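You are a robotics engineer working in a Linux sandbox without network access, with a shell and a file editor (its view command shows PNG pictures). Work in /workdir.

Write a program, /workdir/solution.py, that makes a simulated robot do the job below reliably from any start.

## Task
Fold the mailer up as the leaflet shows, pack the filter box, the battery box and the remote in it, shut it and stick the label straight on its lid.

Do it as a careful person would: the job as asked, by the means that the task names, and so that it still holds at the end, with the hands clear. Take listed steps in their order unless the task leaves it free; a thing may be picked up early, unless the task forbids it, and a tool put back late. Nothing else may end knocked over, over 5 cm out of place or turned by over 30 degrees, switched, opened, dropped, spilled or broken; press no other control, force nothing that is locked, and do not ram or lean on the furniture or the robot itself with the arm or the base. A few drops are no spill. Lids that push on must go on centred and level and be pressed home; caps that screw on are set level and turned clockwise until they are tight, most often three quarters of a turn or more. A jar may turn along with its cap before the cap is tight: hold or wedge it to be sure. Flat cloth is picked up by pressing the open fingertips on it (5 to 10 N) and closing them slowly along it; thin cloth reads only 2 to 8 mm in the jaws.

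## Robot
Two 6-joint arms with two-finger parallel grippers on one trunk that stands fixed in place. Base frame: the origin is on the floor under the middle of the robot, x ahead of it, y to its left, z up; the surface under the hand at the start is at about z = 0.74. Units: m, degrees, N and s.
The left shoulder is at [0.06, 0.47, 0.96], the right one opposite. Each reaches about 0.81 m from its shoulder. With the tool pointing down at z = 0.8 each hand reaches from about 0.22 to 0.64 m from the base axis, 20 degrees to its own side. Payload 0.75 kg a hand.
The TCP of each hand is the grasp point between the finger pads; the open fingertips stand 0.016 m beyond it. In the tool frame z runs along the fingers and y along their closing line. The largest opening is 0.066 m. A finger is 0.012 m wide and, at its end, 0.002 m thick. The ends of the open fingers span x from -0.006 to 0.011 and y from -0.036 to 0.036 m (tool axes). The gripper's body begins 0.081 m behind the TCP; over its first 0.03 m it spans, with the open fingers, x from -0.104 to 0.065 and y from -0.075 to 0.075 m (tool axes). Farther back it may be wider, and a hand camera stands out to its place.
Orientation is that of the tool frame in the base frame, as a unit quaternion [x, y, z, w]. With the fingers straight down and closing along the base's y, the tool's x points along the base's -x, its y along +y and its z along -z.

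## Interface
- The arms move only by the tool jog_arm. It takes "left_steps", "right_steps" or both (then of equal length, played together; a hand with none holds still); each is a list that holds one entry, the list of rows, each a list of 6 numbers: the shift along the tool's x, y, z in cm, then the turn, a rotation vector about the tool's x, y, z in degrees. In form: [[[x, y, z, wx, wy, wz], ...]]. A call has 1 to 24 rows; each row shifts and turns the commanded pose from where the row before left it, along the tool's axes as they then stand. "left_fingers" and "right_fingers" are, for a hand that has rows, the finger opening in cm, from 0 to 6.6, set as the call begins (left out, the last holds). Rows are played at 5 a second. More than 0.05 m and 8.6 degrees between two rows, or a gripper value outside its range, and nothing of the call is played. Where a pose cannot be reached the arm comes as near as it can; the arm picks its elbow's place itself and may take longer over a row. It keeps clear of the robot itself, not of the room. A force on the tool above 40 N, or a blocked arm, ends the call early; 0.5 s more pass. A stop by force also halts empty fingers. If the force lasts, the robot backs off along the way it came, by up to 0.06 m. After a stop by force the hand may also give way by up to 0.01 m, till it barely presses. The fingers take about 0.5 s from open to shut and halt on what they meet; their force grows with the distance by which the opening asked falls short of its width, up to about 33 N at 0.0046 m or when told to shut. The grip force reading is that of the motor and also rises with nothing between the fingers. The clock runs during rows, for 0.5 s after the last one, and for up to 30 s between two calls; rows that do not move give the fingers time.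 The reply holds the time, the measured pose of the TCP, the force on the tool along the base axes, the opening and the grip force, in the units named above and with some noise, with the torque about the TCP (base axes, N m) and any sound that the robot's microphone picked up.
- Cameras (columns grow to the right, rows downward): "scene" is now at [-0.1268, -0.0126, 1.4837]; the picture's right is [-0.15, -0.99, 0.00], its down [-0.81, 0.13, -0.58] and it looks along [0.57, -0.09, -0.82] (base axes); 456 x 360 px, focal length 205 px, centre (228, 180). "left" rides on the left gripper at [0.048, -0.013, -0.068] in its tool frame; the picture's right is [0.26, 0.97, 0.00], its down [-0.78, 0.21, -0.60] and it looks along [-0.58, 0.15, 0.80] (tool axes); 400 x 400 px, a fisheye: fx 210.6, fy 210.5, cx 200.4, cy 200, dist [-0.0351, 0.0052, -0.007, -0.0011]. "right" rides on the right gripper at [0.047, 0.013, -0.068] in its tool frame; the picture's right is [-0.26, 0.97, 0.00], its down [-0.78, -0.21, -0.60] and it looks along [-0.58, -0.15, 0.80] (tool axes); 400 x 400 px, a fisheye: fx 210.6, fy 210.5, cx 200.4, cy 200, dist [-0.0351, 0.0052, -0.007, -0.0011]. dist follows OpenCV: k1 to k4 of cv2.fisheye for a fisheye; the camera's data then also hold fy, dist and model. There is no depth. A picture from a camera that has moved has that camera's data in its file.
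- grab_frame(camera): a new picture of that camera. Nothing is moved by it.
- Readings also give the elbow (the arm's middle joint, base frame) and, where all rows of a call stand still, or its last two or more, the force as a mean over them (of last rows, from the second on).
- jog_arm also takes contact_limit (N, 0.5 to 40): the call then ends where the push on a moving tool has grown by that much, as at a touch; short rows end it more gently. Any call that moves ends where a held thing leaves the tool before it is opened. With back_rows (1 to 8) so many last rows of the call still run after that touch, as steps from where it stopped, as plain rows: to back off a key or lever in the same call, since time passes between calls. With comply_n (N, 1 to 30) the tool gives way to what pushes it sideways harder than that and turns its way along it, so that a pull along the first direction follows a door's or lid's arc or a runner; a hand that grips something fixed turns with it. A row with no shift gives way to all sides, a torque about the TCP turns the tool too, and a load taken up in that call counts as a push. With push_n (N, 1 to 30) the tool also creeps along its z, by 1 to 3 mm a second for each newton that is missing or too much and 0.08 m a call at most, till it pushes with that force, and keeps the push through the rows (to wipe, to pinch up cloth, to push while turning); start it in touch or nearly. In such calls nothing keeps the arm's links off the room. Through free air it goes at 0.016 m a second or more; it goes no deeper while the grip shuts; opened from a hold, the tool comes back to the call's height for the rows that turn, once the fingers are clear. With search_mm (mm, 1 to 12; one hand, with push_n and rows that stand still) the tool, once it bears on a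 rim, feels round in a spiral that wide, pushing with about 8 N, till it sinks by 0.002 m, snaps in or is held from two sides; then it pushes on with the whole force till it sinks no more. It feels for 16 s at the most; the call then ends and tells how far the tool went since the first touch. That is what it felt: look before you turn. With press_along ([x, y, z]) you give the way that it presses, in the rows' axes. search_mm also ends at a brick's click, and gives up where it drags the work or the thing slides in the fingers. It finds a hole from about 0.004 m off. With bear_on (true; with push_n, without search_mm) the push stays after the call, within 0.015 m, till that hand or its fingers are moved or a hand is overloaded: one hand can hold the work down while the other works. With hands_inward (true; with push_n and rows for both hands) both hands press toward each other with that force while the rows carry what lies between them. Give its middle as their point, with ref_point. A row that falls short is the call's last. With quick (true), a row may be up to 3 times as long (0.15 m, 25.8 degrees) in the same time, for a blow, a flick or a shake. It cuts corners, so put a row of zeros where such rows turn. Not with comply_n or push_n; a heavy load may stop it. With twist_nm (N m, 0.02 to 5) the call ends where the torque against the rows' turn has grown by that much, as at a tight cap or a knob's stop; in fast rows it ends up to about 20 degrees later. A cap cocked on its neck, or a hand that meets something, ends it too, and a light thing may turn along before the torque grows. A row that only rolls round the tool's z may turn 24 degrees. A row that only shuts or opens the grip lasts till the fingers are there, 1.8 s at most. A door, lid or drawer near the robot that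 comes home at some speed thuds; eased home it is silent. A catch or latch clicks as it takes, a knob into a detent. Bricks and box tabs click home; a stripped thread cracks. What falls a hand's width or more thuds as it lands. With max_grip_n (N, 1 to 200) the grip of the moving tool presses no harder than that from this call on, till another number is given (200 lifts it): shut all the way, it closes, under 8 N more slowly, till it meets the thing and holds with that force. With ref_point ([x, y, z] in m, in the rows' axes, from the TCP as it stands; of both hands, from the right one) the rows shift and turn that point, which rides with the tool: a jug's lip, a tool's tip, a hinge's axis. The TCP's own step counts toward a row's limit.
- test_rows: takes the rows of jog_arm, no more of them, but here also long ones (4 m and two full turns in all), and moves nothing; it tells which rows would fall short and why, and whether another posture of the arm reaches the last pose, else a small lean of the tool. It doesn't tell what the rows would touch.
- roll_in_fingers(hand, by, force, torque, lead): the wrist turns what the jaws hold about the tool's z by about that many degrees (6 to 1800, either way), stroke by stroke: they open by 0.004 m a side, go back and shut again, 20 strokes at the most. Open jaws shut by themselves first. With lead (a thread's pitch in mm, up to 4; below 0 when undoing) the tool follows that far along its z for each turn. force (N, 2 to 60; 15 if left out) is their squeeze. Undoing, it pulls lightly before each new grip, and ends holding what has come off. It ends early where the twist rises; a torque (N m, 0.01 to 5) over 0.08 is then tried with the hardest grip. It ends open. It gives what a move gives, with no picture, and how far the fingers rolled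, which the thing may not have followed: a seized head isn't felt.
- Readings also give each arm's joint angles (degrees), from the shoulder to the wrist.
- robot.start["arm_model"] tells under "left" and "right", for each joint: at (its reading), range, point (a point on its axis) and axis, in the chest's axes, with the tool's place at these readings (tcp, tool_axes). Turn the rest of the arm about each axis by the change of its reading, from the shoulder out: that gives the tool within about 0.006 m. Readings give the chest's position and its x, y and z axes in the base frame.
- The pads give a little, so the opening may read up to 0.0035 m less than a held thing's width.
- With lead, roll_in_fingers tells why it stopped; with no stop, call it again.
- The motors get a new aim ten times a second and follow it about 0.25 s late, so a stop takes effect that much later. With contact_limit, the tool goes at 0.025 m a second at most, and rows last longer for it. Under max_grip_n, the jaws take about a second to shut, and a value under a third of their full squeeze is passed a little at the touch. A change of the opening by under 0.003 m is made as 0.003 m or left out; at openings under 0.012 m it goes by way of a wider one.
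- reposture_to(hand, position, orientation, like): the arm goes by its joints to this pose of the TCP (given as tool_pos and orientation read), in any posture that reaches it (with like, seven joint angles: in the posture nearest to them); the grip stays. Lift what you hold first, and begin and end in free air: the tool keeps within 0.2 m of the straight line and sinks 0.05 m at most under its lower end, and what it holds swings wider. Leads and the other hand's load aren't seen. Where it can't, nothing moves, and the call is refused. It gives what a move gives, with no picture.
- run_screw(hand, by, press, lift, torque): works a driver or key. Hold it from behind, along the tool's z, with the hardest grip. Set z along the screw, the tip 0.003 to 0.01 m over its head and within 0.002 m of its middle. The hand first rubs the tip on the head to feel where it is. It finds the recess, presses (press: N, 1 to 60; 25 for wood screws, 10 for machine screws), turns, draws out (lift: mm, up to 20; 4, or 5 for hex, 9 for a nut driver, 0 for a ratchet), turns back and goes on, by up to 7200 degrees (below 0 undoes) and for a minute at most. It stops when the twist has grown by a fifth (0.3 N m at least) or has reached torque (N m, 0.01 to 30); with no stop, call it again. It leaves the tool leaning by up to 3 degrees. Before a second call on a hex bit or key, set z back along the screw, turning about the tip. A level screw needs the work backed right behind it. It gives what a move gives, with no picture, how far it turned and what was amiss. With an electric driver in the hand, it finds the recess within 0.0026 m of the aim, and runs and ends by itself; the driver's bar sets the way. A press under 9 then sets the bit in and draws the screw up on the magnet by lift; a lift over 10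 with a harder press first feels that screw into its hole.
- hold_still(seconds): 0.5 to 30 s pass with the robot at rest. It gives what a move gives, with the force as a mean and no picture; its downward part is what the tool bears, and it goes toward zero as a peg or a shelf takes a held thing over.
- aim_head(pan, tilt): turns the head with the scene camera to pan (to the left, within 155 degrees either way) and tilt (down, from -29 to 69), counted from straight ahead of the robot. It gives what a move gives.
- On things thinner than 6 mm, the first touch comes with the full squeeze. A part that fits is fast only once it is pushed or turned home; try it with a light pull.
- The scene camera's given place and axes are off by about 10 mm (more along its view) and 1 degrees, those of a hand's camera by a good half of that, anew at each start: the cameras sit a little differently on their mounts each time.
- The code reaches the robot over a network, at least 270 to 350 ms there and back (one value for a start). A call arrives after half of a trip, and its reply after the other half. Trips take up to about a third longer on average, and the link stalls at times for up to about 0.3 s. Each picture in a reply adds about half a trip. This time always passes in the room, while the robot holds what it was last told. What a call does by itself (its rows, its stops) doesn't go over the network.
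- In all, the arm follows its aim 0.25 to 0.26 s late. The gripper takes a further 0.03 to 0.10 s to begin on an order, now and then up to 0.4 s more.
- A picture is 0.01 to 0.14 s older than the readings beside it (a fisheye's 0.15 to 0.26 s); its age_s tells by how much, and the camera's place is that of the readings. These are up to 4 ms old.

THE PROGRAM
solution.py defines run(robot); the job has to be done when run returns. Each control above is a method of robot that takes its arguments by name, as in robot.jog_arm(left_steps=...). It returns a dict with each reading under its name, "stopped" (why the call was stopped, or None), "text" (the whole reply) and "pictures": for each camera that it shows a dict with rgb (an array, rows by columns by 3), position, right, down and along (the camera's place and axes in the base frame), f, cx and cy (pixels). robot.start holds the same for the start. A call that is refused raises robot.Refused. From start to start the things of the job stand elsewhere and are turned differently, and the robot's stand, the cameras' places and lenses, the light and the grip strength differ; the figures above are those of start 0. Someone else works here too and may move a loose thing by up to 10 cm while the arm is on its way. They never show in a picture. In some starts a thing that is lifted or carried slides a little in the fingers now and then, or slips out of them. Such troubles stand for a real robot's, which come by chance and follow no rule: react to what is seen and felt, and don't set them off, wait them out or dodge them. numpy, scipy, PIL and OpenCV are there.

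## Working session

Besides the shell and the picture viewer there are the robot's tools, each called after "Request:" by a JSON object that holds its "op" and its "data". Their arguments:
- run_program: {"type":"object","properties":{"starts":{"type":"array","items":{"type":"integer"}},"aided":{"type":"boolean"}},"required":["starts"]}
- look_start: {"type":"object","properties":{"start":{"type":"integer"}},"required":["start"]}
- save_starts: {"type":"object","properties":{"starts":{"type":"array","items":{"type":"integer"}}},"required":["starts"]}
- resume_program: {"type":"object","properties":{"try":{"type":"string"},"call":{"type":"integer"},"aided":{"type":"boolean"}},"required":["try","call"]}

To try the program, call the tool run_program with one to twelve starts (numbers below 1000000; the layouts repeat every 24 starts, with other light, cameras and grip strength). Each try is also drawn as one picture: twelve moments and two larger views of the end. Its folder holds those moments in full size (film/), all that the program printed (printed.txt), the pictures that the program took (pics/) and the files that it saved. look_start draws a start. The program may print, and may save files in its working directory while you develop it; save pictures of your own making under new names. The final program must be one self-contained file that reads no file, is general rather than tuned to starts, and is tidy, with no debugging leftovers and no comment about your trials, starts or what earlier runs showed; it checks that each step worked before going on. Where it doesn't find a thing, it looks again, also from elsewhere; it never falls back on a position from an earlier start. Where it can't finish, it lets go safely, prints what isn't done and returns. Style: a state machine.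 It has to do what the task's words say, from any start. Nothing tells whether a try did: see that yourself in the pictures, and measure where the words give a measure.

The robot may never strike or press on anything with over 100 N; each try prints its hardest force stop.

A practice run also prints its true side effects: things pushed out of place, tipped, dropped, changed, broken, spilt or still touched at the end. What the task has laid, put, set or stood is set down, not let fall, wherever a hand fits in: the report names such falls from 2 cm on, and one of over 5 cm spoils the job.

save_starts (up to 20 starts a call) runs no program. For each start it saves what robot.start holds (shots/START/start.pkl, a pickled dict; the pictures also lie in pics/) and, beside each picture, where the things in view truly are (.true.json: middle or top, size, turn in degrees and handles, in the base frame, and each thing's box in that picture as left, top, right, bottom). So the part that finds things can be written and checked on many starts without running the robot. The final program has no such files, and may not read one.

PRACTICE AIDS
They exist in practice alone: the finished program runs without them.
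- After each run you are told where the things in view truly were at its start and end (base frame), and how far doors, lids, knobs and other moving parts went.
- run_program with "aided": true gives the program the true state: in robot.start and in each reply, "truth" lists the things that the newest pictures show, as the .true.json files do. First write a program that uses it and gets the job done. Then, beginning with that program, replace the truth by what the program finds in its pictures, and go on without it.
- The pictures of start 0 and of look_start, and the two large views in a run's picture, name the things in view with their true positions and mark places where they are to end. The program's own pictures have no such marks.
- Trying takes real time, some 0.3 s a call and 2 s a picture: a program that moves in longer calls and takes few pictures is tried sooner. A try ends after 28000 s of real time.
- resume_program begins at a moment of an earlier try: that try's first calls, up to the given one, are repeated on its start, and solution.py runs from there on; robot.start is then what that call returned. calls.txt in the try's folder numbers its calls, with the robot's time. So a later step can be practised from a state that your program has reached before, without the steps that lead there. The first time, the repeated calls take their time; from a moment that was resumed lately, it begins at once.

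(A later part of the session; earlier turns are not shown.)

```bash
cd /workdir && sed -n 1,420p solution.py
```

```text
"""Fold a mailer box, pack three things in it, shut it and stick a label on its lid.

Lengths are in mm, angles in degrees and forces in N. A pose is a 4 x 4 matrix, and the pose
of a hand is that of the point midway between its fingertips.
"""
import copy
import itertools
import math
import re
from collections import Counter, namedtuple
from functools import lru_cache

import cv2
import numpy as np
from numpy.linalg import inv, norm
from scipy.spatial import ConvexHull
from scipy.spatial.transform import Rotation

# ---------------------------------------------------------------------------------------------
# Geometry
# ---------------------------------------------------------------------------------------------

LEFT, RIGHT = HANDS = ("left", "right")
SIDE = {LEFT: 1, RIGHT: -1}
OTHER = {LEFT: RIGHT, RIGHT: LEFT}
TABLE_Z = 740.0


def cos(angle):
    return math.cos(math.radians(angle))


def sin(angle):
    return math.sin(math.radians(angle))


def at(x=0.0, y=0.0, z=0.0):
    return np.array([[1, 0, 0, x], [0, 1, 0, y], [0, 0, 1, z], [0, 0, 0, 1.0]])


def rx(angle):
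    c, s = cos(angle), sin(angle)
    return np.array([[1, 0, 0, 0], [0, c, -s, 0], [0, s, c, 0], [0, 0, 0, 1]])


def ry(angle):
    c, s = cos(angle), sin(angle)
    return np.array([[c, 0, s, 0], [0, 1, 0, 0], [-s, 0, c, 0], [0, 0, 0, 1]])


def rz(angle):
    c, s = cos(angle), sin(angle)
    return np.array([[c, -s, 0, 0], [s, c, 0, 0], [0, 0, 1, 0], [0, 0, 0, 1]])


def motion(six):
    """The pose given by a shift and a rotation vector."""
    pose = at(*six[:3])
    pose[:3, :3] = cv2.Rodrigues(np.radians(np.asarray(six[3:], float)))[0]
    return pose


def difference(start, end):
    """The shift and rotation vector that lead from one pose to another, in the first's axes."""
    step = inv(start) @ end
    return np.r_[step[:3, 3], np.degrees(Rotation.from_matrix(step[:3, :3]).as_rotvec())]


def close_to(pose, other, distance, angle):
    change = difference(pose, other)
    return norm(change[:3]) < distance and norm(change[3:]) < angle


def about(point, turn):
    return at(*point) @ turn @ inv(at(*point))


def apply(pose, points):
    return np.asarray(points) @ pose[:3, :3].T + pose[:3, 3]


def moved_to(pose, point):
    """The pose with its orientation kept and its origin at the point."""
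    return at(*(point - pose[:3, 3])) @ pose


def heading(pose):
    return math.degrees(math.atan2(pose[1, 0], pose[0, 0]))


def level(pose):
    """What is left of a pose without its height and its tilt."""
    return at(*pose[:2, 3]) @ rz(heading(pose))


def unit(vectors):
    return vectors / (norm(vectors, axis=-1, keepdims=True) + 1e-12)


def dot(a, b):
    return (a * b).sum(-1)


def grid(*axes):
    return np.array(list(itertools.product(*axes)), float)


def tool(azimuth, tilt, roll=0):
    """A hand that points toward an azimuth, tilted from straight down.

    With no roll the fingers close along a level line and the camera is underneath.
    """
    return rz(azimuth) @ ry(180 - tilt) @ rz(roll)


class Trouble(Exception):
    """A step did not go as it should."""


class Undone(Trouble):
    """What the step before had done no longer holds."""


def require(condition, complaint, kind=Trouble):
    if not condition:
        raise kind(complaint)


# ---------------------------------------------------------------------------------------------
# Arms
# ---------------------------------------------------------------------------------------------

UPPER_ARM, FOREARM = 305.8, 300.0
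TCP_TO_TIP = at(3, 0, 16)
WRIST_TO_TIP = ry(90) @ at(z=199.8) @ TCP_TO_TIP
JOINT_MIN = np.array([-170, -100, 38, -168, -100, -168])
JOINT_MAX = np.array([170, 67, 170, 168, 120, 168])
FRICTION = np.array([0.16, 0.4, 0.28, 0.14, 0.2, 0.18])      # degrees that a joint trails its aim
FRICTION_PER_NM = np.array([0, 0.1, 0.05, 0, 0, 0])
SAG_PER_NM = np.array([0.3, 0.17, 0.1, 0.5, 0.3, 0.5])
STAND_CORNER = np.array([200, 845])                          # x and z just clear of the stand's edge
OPEN = 66

Waypoint = namedtuple("Waypoint", "pose force joints", defaults=(np.zeros(3), None))


def pressing(pose, down, ahead=0.0):
    """A waypoint at which the fingertips push with the given force."""
    return Waypoint(pose, np.array([ahead, 0.0, -down]))


def shoulder(hand):
    return np.array([60.0, 470.0 * SIDE[hand], 960.0])


def chain(hand, q):
    """The hand's pose, the joints' axes and a point on each axis."""
    s = -SIDE[hand]
    upper = at(*shoulder(hand)) @ rz(s * q[0]) @ ry(q[1] - 78.77)
    fore = upper @ at(UPPER_ARM) @ ry(q[2] - 11.23)
    wrist = fore @ at(FOREARM) @ rx(s * q[3]) @ ry(q[4])
    axes = np.array([(0, 0, s), upper[:3, 1], upper[:3, 1], s * fore[:3, 0], wrist[:3, 1],
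                     s * wrist[:3, 0]])
    points = np.array([link[:3, 3] for link in (upper, upper, fore, wrist, wrist, wrist)])
    return wrist @ rx(s * q[5]) @ WRIST_TO_TIP, axes, points


def postures(hand, pose):
    """The joint angles that reach a pose, with the wrist bent down and with it bent up."""
    s = -SIDE[hand]
    wrist = pose @ inv(WRIST_TO_TIP)
    line = wrist[:3, 3] - shoulder(hand)
    reach = min(norm(line), UPPER_ARM + FOREARM - 1)
    azimuth = math.degrees(math.atan2(line[1], line[0]))
    rise = math.asin(line[2] / norm(line))
    excess = UPPER_ARM ** 2 - FOREARM ** 2
    upper = math.degrees(rise + math.acos((reach ** 2 + excess) / (2 * UPPER_ARM * reach)))
    fore = math.degrees(rise - math.acos((reach ** 2 - excess) / (2 * FOREARM * reach)))
    m = inv(rz(azimuth) @ ry(-fore)) @ wrist
    return [np.r_[s * azimuth, 78.77 - upper, 11.23 + upper - fore,
                  np.degrees([s * math.atan2(bend * m[1, 0], -bend * m[2, 0]),
                              bend * math.acos(np.clip(m[0, 0], -1, 1)),
                              s * math.atan2(bend * m[0, 1], bend * m[0, 2])])]
            for bend in (1, -1)]


def follow(hand, start, goal):
    """Joint angles near `start` that reach the goal; at a joint's limit its turn gives way."""
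    q = np.array(start, float)
    limited = np.zeros(6, bool)
    for _ in range(12):
        pose, axes, points = chain(hand, q)
        limited |= (q < JOINT_MIN) | (q > JOINT_MAX)
        limit = np.where(q - JOINT_MIN < JOINT_MAX - q, JOINT_MIN, JOINT_MAX)
        slopes = np.vstack([0.3 * np.cross(axes, pose[:3, 3] - points).T, axes.T,
                            0.08 * np.eye(6), np.diag(100.0 * limited)])
        errors = np.r_[0.3 * np.degrees(goal[:3, 3] - pose[:3, 3]),
                       pose[:3, :3] @ difference(pose, goal)[3:],
                       0.08 * (start - q), 100.0 * limited * (limit - q)]
        step = np.linalg.lstsq(slopes, errors, rcond=None)[0]
        q += step * min(1, 15 / (abs(step).max() + 1e-9))
        if abs(step).max() < 0.003:
            break
    return q


def torques(hand, q, force=(0, 0, 0)):
    """The joint torques (N m) of the arm's weight, and those that a push of the tips takes."""
    pose, axes, points = chain(hand, q)
    root, elbow, wrist = points[1:4]
    masses = ((1, 0.8, root + 0.68 * (elbow - root)), (2, 0.32, elbow + 0.35 * (wrist - elbow)),
              (3, 0.41, elbow + 0.84 * (wrist - elbow)), (4, 0.11, wrist + 47 * pose[:3, 2]),
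              (5, 0.65, wrist + 100 * pose[:3, 2] - 10 * pose[:3, 0]))
    moments = sum(mass * (centre - points) * (np.arange(6) <= link)[:, None]
                  for link, mass, centre in masses)
    return (dot(axes, np.cross(moments, (0, 0, -9.81))) / 1000,
            dot(axes, np.cross(pose[:3, 3] - points, force)) / 1000)


@lru_cache(maxsize=None)
def hand_parts(gap):
    """Convex hulls round the fingers, their rail, the camera, the bracket and the wrist."""
    fingers = [np.vstack([grid((-width, width), (s * gap / 2, s * (gap / 2 + thickness)), (z,))
                          for width, thickness, z in ((6, 2, 0), (26, 27, -62), (20, 27, -96))])
               for s in (1, -1)]
    body = [grid((-27, 21), (-77, 77), (-96, -126)), grid((21, 62), (-22, 22), (-88, -121)),
            grid((-118, -27), (-24, 24), (-106, -166)), grid((-33, 27), (-30, 30), (-126, -231))]
    return [ConvexHull(corners) for corners in fingers + body]


def awkwardness(hand, pose, obstacles):
    """How far a pose takes the joints past their limits, or the hand into the stand or the points."""
    q = postures(hand, pose)[0]
    parts = hand_parts(OPEN)
    corners = apply(pose, np.vstack([hull.points for hull in parts]))
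    local = np.column_stack([apply(inv(pose), obstacles), np.ones(len(obstacles))])
    excesses = [*(JOINT_MIN - q), *(q - JOINT_MAX), 12 - q[4],
                3 * (STAND_CORNER - corners[:, ::2]).min(axis=1).max(),
                max((-local @ hull.equations.T).min(axis=1).max() for hull in parts)]
    return np.maximum(np.add(excesses, 3), 0).sum()


def rows_between(start, end, step):
    """How many rows it takes to go smoothly from one waypoint to the next."""
    change = difference(start.pose, end.pose)
    return 1 + int(max(norm(change[:3]) / step, norm(change[3:]) / 5,
                       norm(end.force - start.force) / 3))


class Arms:
    """Moves the fingertips along paths, making up for the joints' offsets, sag and friction."""

    def __init__(self, robot):
        self.robot = robot
        self.reading = robot.start
        self.clicks = 0
        self.offset = {hand: np.zeros(6) for hand in HANDS}
        self.drift = {hand: np.zeros(6) for hand in HANDS}
        self.effort = {hand: np.zeros(6) for hand in HANDS}
        self.commanded = {}
        self.aim = {}
        for hand in HANDS:
            self.settle(hand)

    def call(self, name, **arguments):
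        try:
            reply = getattr(self.robot, name)(**arguments)
        except self.robot.Refused as refusal:
            raise Trouble(f"{name} was refused: {refusal}") from refusal
        self.clicks += bool(re.search("heard.*click", reply.get("text", "")))
        if "left_tool_pos" in reply:
            self.reading = reply
        return reply

    def joints(self, hand):
        """The joint angles as read, sharpened by the finer reading of the tool's position."""
        q = np.delete(self.reading[hand + "_joint angles"], 2)
        pose, axes, points = chain(hand, q)
        tcp = (pose @ inv(TCP_TO_TIP))[:3, 3]
        slopes = np.radians(np.cross(axes, tcp - points).T)
        return q + np.linalg.pinv(slopes) @ (1000 * np.array(self.reading[hand + "_tool_pos"]) - tcp)

    def pose(self, hand):
        return chain(hand, self.joints(hand) + self.offset[hand])[0]

    def gap(self, hand):
        return 1000 * self.reading[hand + "_finger_gap"]

    def reposture(self, hand, q):
        tcp = chain(hand, q)[0] @ inv(TCP_TO_TIP)
        self.call("reposture_to", hand=hand, position=(tcp[:3, 3] / 1000).tolist(),
                  orientation=Rotation.from_matrix(tcp[:3, :3]).as_quat().tolist(),
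                  like=np.insert(q, 2, 0).tolist())
        self.commanded[hand] = tcp

    def settle(self, hand):
        """Command the hand to stay where it is, which makes its commanded pose known."""
        q = self.joints(hand)
        self.aim[hand] = Waypoint(self.pose(hand))
        try:
            self.reposture(hand, q - SAG_PER_NM * torques(hand, q)[0])
        except Trouble:
            self.commanded[hand] = chain(hand, q)[0] @ inv(TCP_TO_TIP)

    def joint_commands(self, hand, path):
        """What the soft joints have to be told so that the hand follows the waypoints."""
        commands = []
        previous = self.joints(hand)
        for waypoint in path:
            q = waypoint.joints
            if q is None:
                q = follow(hand, previous + self.offset[hand], waypoint.pose)
            q = q - self.offset[hand]
            weight, effort = torques(hand, q, waypoint.force)
            travel = q - previous + 0.05 * (effort - self.effort[hand])
            self.effort[hand] = effort
            self.drift[hand] = np.clip(self.drift[hand] + travel / 0.03, -1, 1)
            load = weight - effort
            lead = self.drift[hand] * (FRICTION + FRICTION_PER_NM * abs(load)) - SAG_PER_NM * load
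            if not commands:
                commands.append(previous + lead)
            commands.append(q + lead)
            previous = q
        return commands

    def tcp_commands(self, paths):
        """The TCP's commanded poses, one a row, with rows added wherever a joint turns fast."""
        commands = {hand: self.joint_commands(hand, path) for hand, path in paths.items()}
        counts = 1 + np.max([[max(abs(b - a).max() / 10,
                                  norm(difference(chain(hand, a)[0], chain(hand, b)[0])[3:]) / 6)
                              for a, b in zip(qs, qs[1:])]
                             for hand, qs in commands.items()], axis=0).astype(int)
        poses = {}
        for hand, qs in commands.items():
            legs = [np.linspace(a, b, n + 1)[1:] for a, b, n in zip(qs, qs[1:], counts)]
            poses[hand] = [chain(hand, q)[0] @ inv(TCP_TO_TIP) for q in np.vstack([qs[0], *legs])]
        return poses

    def play(self, paths, gap=None, **options):
        """Play equally long lists of waypoints, one list for each hand that moves."""
        remaining = self.tcp_commands(paths)
        while any(remaining.values()):
            arguments = dict(options)
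            for hand, poses in remaining.items():
                stretch = [self.commanded[hand]] + poses[:24]
                rows = np.array([difference(a, b) for a, b in zip(stretch, stretch[1:])])
                arguments[hand + "_steps"] = [(rows / (10, 10, 10, 1, 1, 1)).tolist()]
                if gap is not None:
                    arguments[hand + "_fingers"] = min(float(gap), OPEN) / 10
            reply = self.call("jog_arm", **arguments)
            self.commanded.update({hand: poses[:24][-1] for hand, poses in remaining.items()})
            played = 24
            if reply["stopped"] or "out of reach" in reply["text"]:
                resting = {hand: [self.aim[hand]] for hand in HANDS if hand not in paths}
                for hand in HANDS:
                    self.settle(hand)
                slipped = re.search(r"stopped in row (\d+).*left the tool", reply["text"])
                require(slipped, f"an arm was stopped: {reply['stopped'] or 'out of reach'}")
                if resting:
                    self.move_together(resting)
                played = max(int(slipped.group(1)) - 2, 1)
            remaining = {hand: poses[played:] for hand, poses in remaining.items()}
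        self.aim.update({hand: path[-1]._replace(joints=None) for hand, path in paths.items()})

    def move_together(self, routes, step=20, **options):
        """Go straight from pose to pose, `step` mm a row; the hands reach each pose together."""
        paths = {hand: [] for hand in routes}
        starts = [self.aim[hand] for hand in routes]
        for goals in zip(*routes.values()):
            ends = [goal if isinstance(goal, Waypoint) else Waypoint(goal) for goal in goals]
            count = max(rows_between(start, end, step) for start, end in zip(starts, ends))
            for hand, start, end in zip(routes, starts, ends):
                change = difference(start.pose, end.pose)
                paths[hand] += [Waypoint(start.pose @ motion(share * change),
                                         start.force + share * (end.force - start.force))
                                for share in np.linspace(0, 1, count + 1)[1:]]
            starts = ends
        self.play(paths, **options)

    def move(self, hand, *route, **options):
        self.move_together({hand: route}, **options)

    def fingers(self, hand, gap, force=200):
        """Set the fingers' gap with the hand at rest, and return the gap that they reach."""
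        rows = 3 if force == 200 else 7
        self.play({hand: [self.aim[hand]] * rows}, gap=gap, max_grip_n=force)
        return self.gap(hand)

    def swing(self, hand, goal, wrist_up=None, **options):
        """Go straight to a pose through free air, turning the wrist joint by joint."""
        down, up = postures(hand, goal)
        if wrist_up is None:
            wrist_up = abs(down[3]) > 125 or abs(down[5]) > 170
        first, last = self.joints(hand) + self.offset[hand], up if wrist_up else down
        if first[4] * last[4] < 0:
            self.reposture(hand, last - self.offset[hand])
            self.play({hand: [Waypoint(goal)]}, **options)
            return
        start = self.aim[hand]
        count = max(int(abs(last - first).max() / 6) + 1, rows_between(start, Waypoint(goal), 25))
        path = []
        for q, tip in zip(np.linspace(first, last, count + 1)[1:],
                          np.linspace(start.pose[:3, 3], goal[:3, 3], count + 1)[1:]):
            for _ in range(4):
                pose, axes, points = chain(hand, q)
                slopes = np.cross(axes, pose[:3, 3] - points)[:3].T
                q[:3] += np.degrees(np.linalg.solve(slopes, tip - pose[:3, 3]))
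                q[2] = max(q[2], 30)
            path.append(Waypoint(chain(hand, q)[0], joints=q))
        self.play({hand: path}, **options)

    def wait(self, seconds):
        self.call("hold_still", seconds=seconds)


# ---------------------------------------------------------------------------------------------
# The mailer
# ---------------------------------------------------------------------------------------------
# The mailer's frame lies in the middle of its base, half way through the card, with x toward
# the lid and y to the left. A panel's angle is 0 when it lies flat and grows as it folds in.
```

View /workdir/runs/084_start212/film.png

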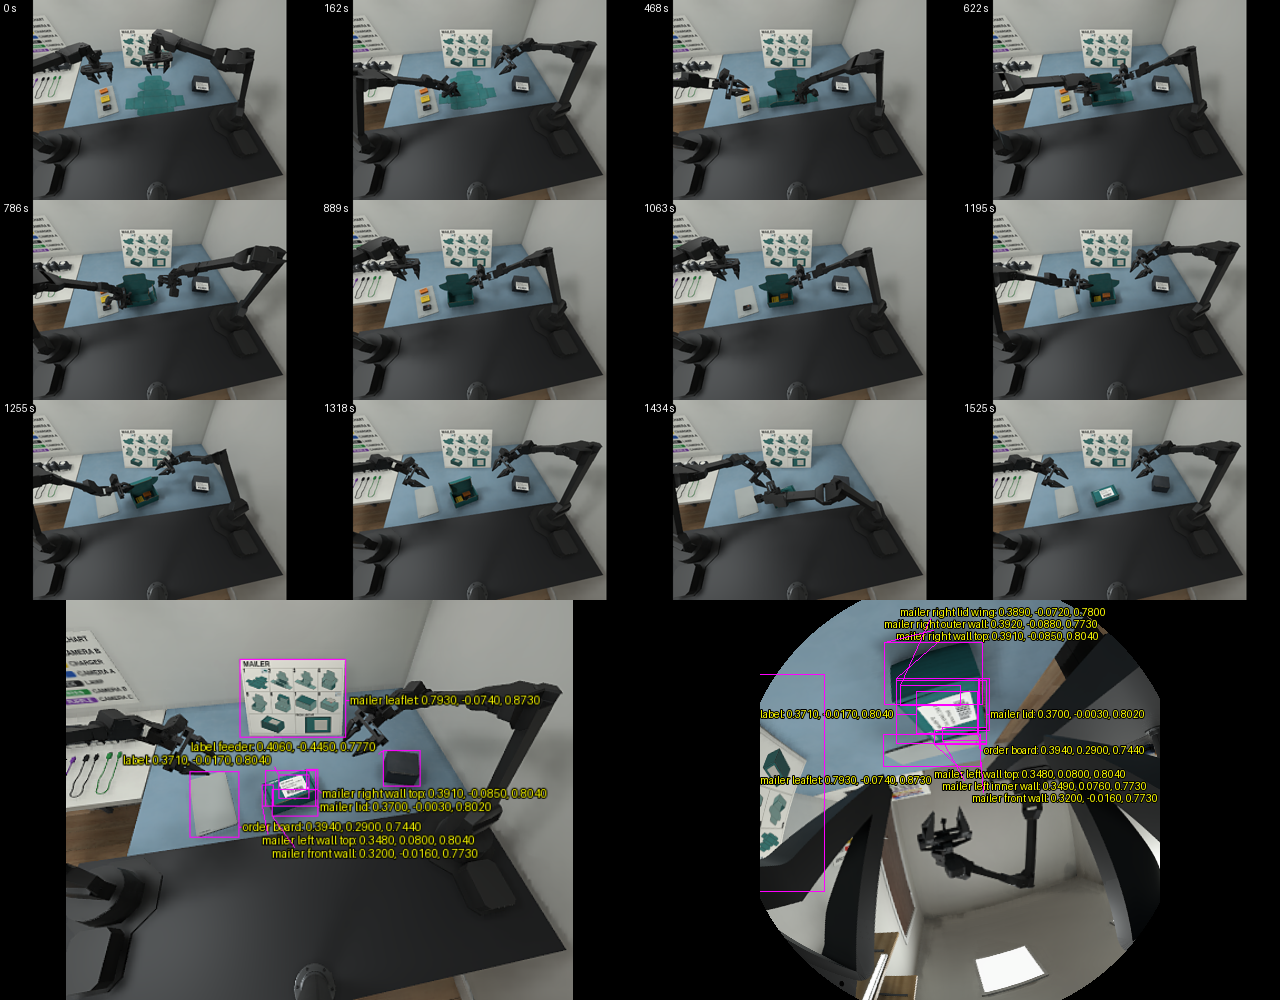

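```bash
cd /workdir && sed -n 420,900p solution.py
```

```text
# the lid and y to the left. A panel's angle is 0 when it lies flat and grows as it folds in.

HALF_CARD = 1.5
BASE_Z = TABLE_Z + HALF_CARD
WALL_X, WALL_Y = 51.5, 88.2

Panel = namedtuple("Panel", "parent hinge outward outline")


def cut_panels():
    """The panels of the flat blank, parents first, each with its outline anticlockwise."""
    def across(parent, x, direction, half):
        outline = [(u, -v) for u, v in half] + half[::-1]
        return Panel(parent, np.array([x, 0, 0]), np.array([direction, 0, 0]), np.array(outline))

    panels = {
        "base": across(None, 0, 1, [(-WALL_X, WALL_Y), (WALL_X, WALL_Y)]),
        "front": across("base", -WALL_X, -1, [(-114, 85), (-WALL_X, 85)]),
        "back": across("base", WALL_X, 1, [(WALL_X, 85), (114.3, 85)]),
        "lid": across("back", 114.3, 1, [(114.3, 77.3), (213.8, 77.3)]),
        "tuck": across("lid", 213.8, 1,
                       [(213.8, 71.7), (251.5, 71.7), (263.8, 66.2), (270.2, 53.7)]),
    }
    ear = [(55, 85), (57, 132), (96.4, 132), (110.7, 107), (112, 85)]
    wing = [(117, 77.3), (119.8, 90.8), (127.3, 103.2), (142.1, 117.9), (159.8, 130.2),
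            (188.6, 130.2), (207, 77.3)]
    for side, s in SIDE.items():
        for name, parent, corners in (
                ("front ear", "front", [(-x, y) for x, y in ear[::-1]]),
                ("back ear", "back", ear),
                ("outer", "base", [(-52.7, WALL_Y), (-52.7, 151.3), (52.7, 151.3), (52.7, WALL_Y)]),
                ("top", f"{side} outer", [(-48.8, 151.3), (-48.8, 158.1), (48.8, 158.1), (48.8, 151.3)]),
                ("inner", f"{side} top", [(-48.5, 158.1), (-45.5, 219), (45.5, 219), (48.5, 158.1)]),
                ("wing", "lid", wing)):
            outline = (np.array(corners) * (1, s))[::-s]
            panels[f"{side} {name}"] = Panel(parent, np.array([0, outline[0, 1], 0]),
                                             np.array([0, s, 0]), outline)
    return panels


PANELS = cut_panels()
HINGES = list(PANELS)[1:]


def sides_of(outline):
    """The start, end and outward normal of each side of an anticlockwise outline."""
    ends = np.roll(outline, -1, axis=0)
    return outline, ends, unit(ends - outline)[:, ::-1] * (1, -1)


def depth_inside(outline, points):
    """How far inside a convex outline the points lie."""
    starts, _, normals = sides_of(outline)
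    return (dot(starts, normals) - points[:, :2] @ normals.T).min(axis=1)


def along_outline(outline, spacing):
    """Points along a level outline, and the outward normal at each."""
    points, normals = [], []
    for start, end, normal in zip(*sides_of(outline)):
        count = max(int(norm(end - start) / spacing), 1)
        points += [(*(start + (end - start) * (i + 0.5) / count), 0) for i in range(count)]
        normals += [(*normal, 0)] * count
    return np.array(points), np.array(normals)


class Rim:
    """Points along the edges of all panels of the flat blank."""

    def __init__(self):
        points, normals = zip(*(along_outline(panel.outline, 5) for panel in PANELS.values()))
        self.panel = np.repeat(np.arange(len(PANELS)), [len(part) for part in points])
        self.points, self.outward = np.vstack(points), np.vstack(normals)
        self.normals = np.tile((0, 0, 1), (len(self.points), 1))
        self.well_inside = np.vstack([0.6 * part + 0.4 * part.mean(axis=0) for part in points])
        beyond = self.points + 0.5 * self.outward
        self.creased = np.any([depth_inside(p.outline, beyond) > 0 for p in PANELS.values()], axis=0)
        self.fluted = ~self.creased & (abs(self.outward[:, 0]) > 0.5)

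    def placed(self, frames, vectors, shifted=False):
        """Vectors or points of the flat blank, each taken along with its panel."""
        frames = np.array(list(frames.values()))[self.panel]
        return np.einsum("nij,nj->ni", frames[:, :3, :3], vectors) + shifted * frames[:, :3, 3]


RIM = Rim()


def fold(pose, angles):
    """For each panel, the transform that takes it from the flat blank to its place."""
    frames = {"base": pose}
    for name in HINGES:
        panel, angle = PANELS[name], angles.get(name, 0)
        turn = ry(-angle * panel.outward[0]) if panel.outward[0] else rx(angle * panel.outward[1])
        turn[:3, 3] = panel.hinge - turn[:3, :3] @ panel.hinge
        frames[name] = frames[panel.parent] @ turn
    return frames


def distance_to_card(frames, origin, rays):
    """How far each ray goes until it meets a panel; infinite if it meets none."""
    nearest = np.full(len(rays), np.inf)
    for name, frame in frames.items():
        start, ways = (origin - frame[:3, 3]) @ frame[:3, :3], rays @ frame[:3, :3]
        distance = -start[2] / (ways[:, 2] + 1e-12)
        inside = depth_inside(PANELS[name].outline, start + distance[:, None] * ways) >= 0
        nearest = np.where(inside & (distance > 0), np.minimum(nearest, distance), nearest)
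    return nearest


# ---------------------------------------------------------------------------------------------
# Seeing
# ---------------------------------------------------------------------------------------------

CARD_COLOUR = np.array([54, 112, 112])
BOARD_LIGHT = 185
CELL = 5.0
MAP_X, MAP_Y = np.arange(50, 800, CELL), np.arange(-700, 700, CELL)


def tealness(rgb):
    return (rgb[..., 1] - rgb[..., 0]) / (rgb[..., 1] + rgb[..., 0] + 20)


def blueness(rgb):
    return (rgb[..., 2] - rgb[..., 1]) / (rgb[..., 2] + rgb[..., 1] + 20)


def burnt_out(rgb):
    """Where the red of a picture is as bright as it gets, so that hues cannot be trusted."""
    return rgb[..., 0] > 0.97 * rgb[..., 0].max()


def looks_like_card(rgb):
    """1 for the mailer's teal, -1 for its background, 0 for what may lie in front of it."""
    teal = tealness(rgb) > 0.21
    return 1.0 * teal - (~teal & (rgb[..., 1] > 80) & (blueness(rgb) > -0.2))


def card_edge(inside, outside):
    """Whether an edge leads from teal card to something other than a dark part of the robot."""
    return ((tealness(inside) > 0.2) & (tealness(outside) < tealness(inside) - 0.08)
            & (tealness(outside) < 0.23)
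            & ((outside[..., 1] > 60) | (tealness(outside) < -0.03)))


def finger_edge(inside, outside):
    return outside[..., 1] > 1.15 * inside[..., 1] + 8


class View:
    """A picture, with what the robot read of itself when it was taken."""

    def __init__(self, name, picture, arms):
        self.name = name
        axes = np.column_stack([picture[axis] for axis in ("right", "down", "along")])
        self.given = motion(np.r_[1000 * np.array(picture["position"]),
                                  np.degrees(Rotation.from_matrix(axes).as_rotvec())])
        self.camera = self.given
        self.focal = np.array([picture["f"], picture.get("fy", picture["f"])])
        self.centre = np.array([picture["cx"], picture["cy"]]) - 0.5
        self.angles = np.linspace(0, 1.4, 300)
        self.radii = np.tan(self.angles)
        if "dist" in picture:
            self.radii = self.angles * np.polyval([*picture["dist"][::-1], 1], self.angles ** 2)
        self.raw = cv2.GaussianBlur(np.asarray(picture["rgb"], np.float32), (0, 0), 0.7)
        self.rgb = self.raw
        self.joints = {hand: arms.joints(hand) for hand in HANDS}
        self.gaps = {hand: arms.gap(hand) for hand in HANDS}
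        self.clear = np.ones(self.rgb.shape[:2], np.float32)

    def project(self, points, camera=None):
        camera = self.camera if camera is None else camera
        local = (points - camera[:3, 3]) @ camera[:3, :3]
        aside = norm(local[..., :2], axis=-1) + 1e-9
        radius = np.interp(np.arctan2(aside, local[..., 2]), self.angles, self.radii, right=9)
        return local[..., :2] * (radius / aside)[..., None] * self.focal + self.centre

    def rays(self, pixels):
        flat = (pixels - self.centre) / self.focal
        angle = np.interp(norm(flat, axis=-1), self.radii, self.angles)[..., None]
        return np.concatenate([unit(flat) * np.sin(angle), np.cos(angle)], -1) @ self.camera[:3, :3].T

    def scaled(self, reach):
        """A reach in pixels, shortened for the scene camera, in which things look small."""
        return reach if self.name in HANDS else 2 + reach // 6

    def pixel_grid(self, spacing):
        height, width = self.clear.shape
        start = (spacing - 1) / 2
        return np.stack(np.meshgrid(np.arange(start, width, spacing),
                                    np.arange(start, height, spacing)), -1)

    @staticmethod
    def sample(image, pixels):
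        if not pixels.size:
            return np.zeros(pixels.shape[:-1] + image.shape[2:])
        places = pixels.reshape(len(pixels), -1, 2).astype(np.float32)
        values = cv2.remap(image, places, None, cv2.INTER_LINEAR)
        return values.reshape(pixels.shape[:-1] + image.shape[2:])

    def colour(self, pixels):
        return self.sample(self.rgb, pixels)

    def sees(self, pixels):
        return self.sample(self.clear, pixels) > 0.9

    def mask_hands(self, offsets):
        """Mark the pixels that the lens or a hand may hide."""
        pixels = self.pixel_grid(4)
        rays = self.rays(pixels)
        clear = rays @ self.camera[:3, 2] > cos(60)
        for hand in HANDS:
            pose = chain(hand, self.joints[hand] + offsets[hand])[0]
            origin, ways = apply(inv(pose), self.camera[:3, 3]), rays @ pose[:3, :3]
            parts = hand_parts(round(self.gaps[hand]))
            for hull in parts[:2] if hand == self.name else parts:
                normals, heights = hull.equations[:, :3], hull.equations[:, 3]
                rates = ways @ normals.T + 1e-9
                crossings = -(normals @ origin + heights - 1) / rates
                entry = np.where(rates < 0, crossings, 0).max(-1)
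                clear &= entry > np.where(rates > 0, crossings, np.inf).min(-1)
        self.clear = cv2.resize(clear.astype(np.float32), self.clear.shape[::-1])

    def find_edges(self, points, along, outward, reach, accept):
        """Seek the nearest edge of the accepted kind across the outline at each of its points.

        Returns which points found one, where, and the outline's normal in the picture.
        """
        pixels = self.project(points)
        normals = unit(self.project(points + 0.1 * along) - pixels)[:, ::-1] * (1, -1)
        normals *= np.sign(dot(normals, self.project(points + 0.1 * outward) - pixels))[:, None]
        steps = np.arange(-reach - 2, reach + 2.1, 0.5)
        profiles = self.colour(pixels[:, None] + normals[:, None] * steps[:, None])
        inside, outside = profiles[:, :-8], profiles[:, 8:]
        change = norm(profiles[:, 5:-1] - profiles[:, 1:-5], axis=-1)
        before, peak, after = change[:, :-2], change[:, 1:-1], change[:, 2:]
        edges = (peak >= before) & (peak > after) & (peak > 12) & accept(inside, outside)
        places = steps[4:-4] + 0.25 * (after - before) / np.maximum(2 * peak - before - after, 1e-6)
        best = np.where(edges, abs(places), np.inf).argmin(axis=1)
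        targets = pixels + normals * places[np.arange(len(points)), best][:, None]
        found = edges.any(axis=1) & self.sees(pixels) & self.sees(targets)
        return found, targets[found], normals[found]


def refine(guess, prior, doubt, match, reaches):
    """Fit parameters to edges in pictures, seeking the edges within ever shorter reaches.

    `match(x, reach)` pairs a model with edges and returns a function that gives their misfit in
    pixels. The result is the parameters, their remaining doubt and the last misfits.
    """
    x = np.array(guess, float)
    firmness = 1 / np.square(doubt)
    for reach in reaches:
        misfit = match(x, reach)
        errors = misfit(x)
        slopes = np.column_stack([(misfit(x + 0.01 * nudge) - errors) / 0.01
                                  for nudge in np.eye(len(x))])
        scale = max(reach / 4, 0.6)
        step = np.zeros(len(x))
        for _ in range(8):
            weights = 0.25 / (scale ** 2 + (errors + slopes @ step) ** 2)
            normal = slopes.T @ (weights[:, None] * slopes) + np.diag(firmness)
            step = np.linalg.solve(normal, firmness * (prior - x) - slopes.T @ (weights * errors))
        x += step
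    return x, np.sqrt(np.diag(inv(normal))), misfit(x)


def from_above(views, feature, z):
    """Maps over the table of a colour feature at a height, one a view, 0 where it is unseen."""
    points = np.stack(np.broadcast_arrays(MAP_X[:, None], MAP_Y[None, :], z), -1)
    pixels = [view.project(points) for view in views]
    return np.array([view.sample(feature(view.rgb).astype(np.float32), p) * view.sees(p)
                     for view, p in zip(views, pixels)])


def search_table(views, marks, yaws):
    """The place on the table where a model's points best show their colours.

    `marks` holds pairs of a colour feature and the points, at their true heights, that have it.
    """
    layers = []
    for feature, points in marks:
        storeys = np.round(points[:, 2] / 20)
        for storey in np.unique(storeys):
            layer = points[storeys == storey]
            seen = from_above(views, feature, layer[:, 2].mean()).mean(axis=0)
            layers.append((seen.astype(np.float32) / len(points) / len(marks), layer))
    best_score, best_pose = -np.inf, None
    for yaw in yaws:
        scores = 0
        for seen, points in layers:
            cells = np.round(apply(rz(yaw), points)[:, :2] / CELL).astype(int)
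            size = abs(cells).max()
            kernel = np.zeros((2 * size + 1, 2 * size + 1), np.float32)
            np.add.at(kernel, tuple((cells + size).T), 1)
            scores = scores + cv2.filter2D(seen, -1, kernel, borderType=cv2.BORDER_CONSTANT)
        i, j = np.unravel_index(scores.argmax(), scores.shape)
        if scores[i, j] > best_score:
            best_score, best_pose = scores[i, j], at(MAP_X[i], MAP_Y[j]) @ rz(yaw)
    return best_pose


def card_filling(views):
    """A function that tells how much card, less background, placed panels cover in the pictures."""
    seen = []
    for view in views:
        pixels = view.pixel_grid(5 if view.name in HANDS else 3).reshape(-1, 2)
        votes = looks_like_card(view.colour(pixels)) * view.sees(pixels)
        seen.append((view.camera[:3, 3], view.rays(pixels[votes != 0]), votes[votes != 0]))
    return lambda frames: sum(votes @ np.isfinite(distance_to_card(frames, origin, rays))
                              for origin, rays, votes in seen)


def match_card(view, frames, reach):
    """Pair the mailer's outline in a view, and its brown cut edges, with edges in the picture.

    Returns a function of the rim's points and the camera's pose that gives the misfits.
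    """
    origin = view.camera[:3, 3]
    points = RIM.placed(frames, RIM.points, True)
    outward = RIM.placed(frames, RIM.outward)
    normals = RIM.placed(frames, RIM.normals)
    along = np.cross(normals, outward)
    rays, distances = unit(points - origin), norm(points - origin, axis=1)
    aside = np.cross(along, rays)
    aside = unit(aside) * np.sign(dot(aside, outward))[:, None]
    half_width = HALF_CARD * np.where(RIM.creased, 1, abs(dot(normals, aside)))
    brown = RIM.fluted & (dot(outward, rays) < 0)
    shifts = aside * np.where(brown, -half_width, half_width)[:, None]
    unhidden = distance_to_card(frames, origin, rays) > distances - 2
    beside = unit(points + aside * (4 + distances / 100)[:, None] - origin)
    outermost = np.isinf(distance_to_card(frames, origin, beside))
    usable = unhidden & (outermost | (brown & (half_width > distances / 200)))
    chosen = np.flatnonzero(usable & (abs(dot(aside, outward)) > 0.15))
    found, targets, across = view.find_edges((points + shifts)[chosen], along[chosen], aside[chosen],
                                             reach, card_edge)
    chosen = chosen[found]
    across *= np.minimum(distances[chosen, None] / 250, 1)
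    return lambda rim, camera: dot(view.project((rim + shifts)[chosen], camera) - targets, across)


def finger_outline(gap):
    """Points along the outline of the fingers as their camera sees it, and its direction there."""
    points, along = [], []
    for s in (1, -1):
        corners = np.array([(-20.5, 4.2, -47.2), (-4.2, -0.25, -1.2), (5.2, -0.25, -1.2),
                            (5.2, 2.15, -1.2), (11.7, 15.1, -32.2)])
        corners = (corners + (0, gap / 2, 0)) * (1, s, 1)
        for first, count in ((0, 10), (1, 4), (3, 10)):
            points += list(np.linspace(corners[first], corners[first + 1], count + 2)[1:-1])
            along += [s * unit(corners[first + 1] - corners[first])] * count
    return np.array(points), np.array(along)


def finger_contrast(view, shifts):
    """How well the fingers' outline parts dark from light, for each shift of the camera."""
    points, along = finger_outline(view.gaps[view.name])
    seen = inv(view.camera)
    points = apply(seen, points) - shifts[:, None]
    outward = 1.5 * unit(np.cross(along @ seen[:3, :3].T, points))
    inside, outside = (view.colour(view.project(points + s * outward, np.eye(4)))[..., 1]
                       for s in (-1, 1))
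    return np.clip(outside - inside, -40, 40).mean(axis=1)


def match_fingers(view, reach):
    """Pair the outline of a camera's own open fingers with edges in its picture."""
    points, along = finger_outline(view.gaps[view.name])
    outward = unit(np.cross(along, points - view.camera[:3, 3]))
    found, targets, across = view.find_edges(points, along, outward, reach, finger_edge)
    return lambda camera: dot(view.project(points[found], camera) - targets, across)


class Eyes:
    """Takes pictures, and knows the cameras' colour casts and how they truly sit on their mounts."""

    CAMERAS = ("scene", *HANDS)

    def __init__(self, arms):
        self.arms = arms
        self.mount = {name: np.zeros(6) for name in self.CAMERAS}
        self.gains = {name: np.ones(3) for name in self.CAMERAS}

    def camera(self, view):
        camera = view.given @ motion(self.mount[view.name])
        if view.name in HANDS:
            hand, q = view.name, view.joints[view.name]
            camera = chain(hand, q + self.arms.offset[hand])[0] @ inv(chain(hand, q)[0]) @ camera
        return camera

    def locate(self, view):
        view.camera = self.camera(view)
        gains = self.gains[view.name].astype(np.float32)
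        view.rgb = np.minimum(view.raw * gains, 255 * gains.min())
        view.mask_hands(self.arms.offset)
        return view

    def take(self, *names):
        replies = [self.arms.call("grab_frame", camera=name) for name in names]
        return [self.locate(View(name, reply["pictures"][name], self.arms))
                for name, reply in zip(names, replies)]

    def balance(self, views, box):
        """Set each camera's colours so that the flat blank looks the same in all."""
        points = apply(box.pose, RIM.well_inside)
        for name in self.CAMERAS:
            colours = np.vstack([view.sample(view.raw, pixels)[view.sees(pixels)] for view in views
                                 if view.name == name for pixels in [view.project(points)]])
            require(len(colours) > 50, f"the {name} camera does not see the blank")
            self.gains[name] = CARD_COLOUR / np.maximum(np.median(colours, axis=0), 1)

    def find_mount(self, hand, views):
        """Find where a hand's camera sits from how it sees the open fingers, in the hand's frame."""
        seat = motion(np.median([difference(chain(hand, view.joints[hand])[0], view.given)
                                 for view in views], axis=0))

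        def match(x, reach):
            for view in views:
                view.camera, view.clear = seat @ motion(x), np.ones_like(view.clear)
            matches = [match_fingers(view, reach) for view in views]
            return lambda trial: np.concatenate([fit(seat @ motion(trial)) for fit in matches])

        match(np.zeros(6), 2)
        shifts = grid(range(-14, 15, 2), range(-14, 15, 2), range(-24, 25, 3))
        contrast = sum(finger_contrast(view, shifts) for view in views)
        self.mount[hand], _, misfits = refine(np.r_[shifts[contrast.argmax()], 0, 0, 0], 0,
                                              [5, 5, 8, 0.02, 0.02, 0.02], match, (6, 4, 3, 2))
        require((abs(misfits) < 1).sum() > 20 * len(views), f"the {hand} fingers were not made out")
        return match(self.mount[hand], 2)

    def calibrate(self, views, box):
        """Find the joints' offsets, the cameras' mounts and the flat blank's place all at once."""
        self.balance(views, box)
        fingers = {hand: self.find_mount(hand, [view for view in views if view.name == hand])
                   for hand in HANDS}
        found = box.pose

        def adopt(x):
            self.mount = dict(zip(self.CAMERAS, x[:18].reshape(3, 6)))
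            self.arms.offset = dict(zip(HANDS, x[18:30].reshape(2, 6)))
            box.pose = found @ at(x[30], x[31]) @ rz(x[32])

        def match(x, reach):
            adopt(x)
            matches = [match_card(self.locate(view), box.frames(), reach) for view in views]

            def misfit(trial):
                adopt(trial)
                rim = apply(box.pose, RIM.points)
                return np.concatenate([fit(rim, self.camera(view)) for view, fit in zip(views, matches)]
                                      + [0.5 * fingers[hand](self.mount[hand]) for hand in HANDS])
            return misfit

        guess = np.r_[np.zeros(6), self.mount[LEFT], self.mount[RIGHT], np.zeros(15)]
        doubt = ([10, 10, 15, 1, 1, 1] + [5, 5, 8, 0.4, 0.4, 0.4] * 2
                 + [0.8, 0.3, 0.3, 3, 2, 1.5] * 2 + [20, 20, 5])
        x, _, misfits = refine(guess, 0, doubt, match, (30, 30, 20, 12, 8, 5, 3, 2))
        adopt(x)
        require((abs(misfits) < 1).sum() > 110 * len(views), "the cameras could not be calibrated")


class Box:
    """What is known of the mailer: its pose, its panels' angles and how doubtful these are."""

    def __init__(self):
        self.pose = at(z=BASE_Z)
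        self.angle = dict.fromkeys(HINGES, 0.0)
        self.doubt = dict.fromkeys(HINGES, 0.3)

    def frames(self):
        return fold(self.pose, self.angle)

    def expect(self, name, angle, doubt=10):
        self.angle[name], self.doubt[name] = angle, doubt

    def surface(self, pose):
        """Points spread over the panels, a little inside their edges."""
        return RIM.placed(fold(pose, self.angle), RIM.points - 6 * RIM.outward, True)[::2]

    def search(self, views, turn=180):
```

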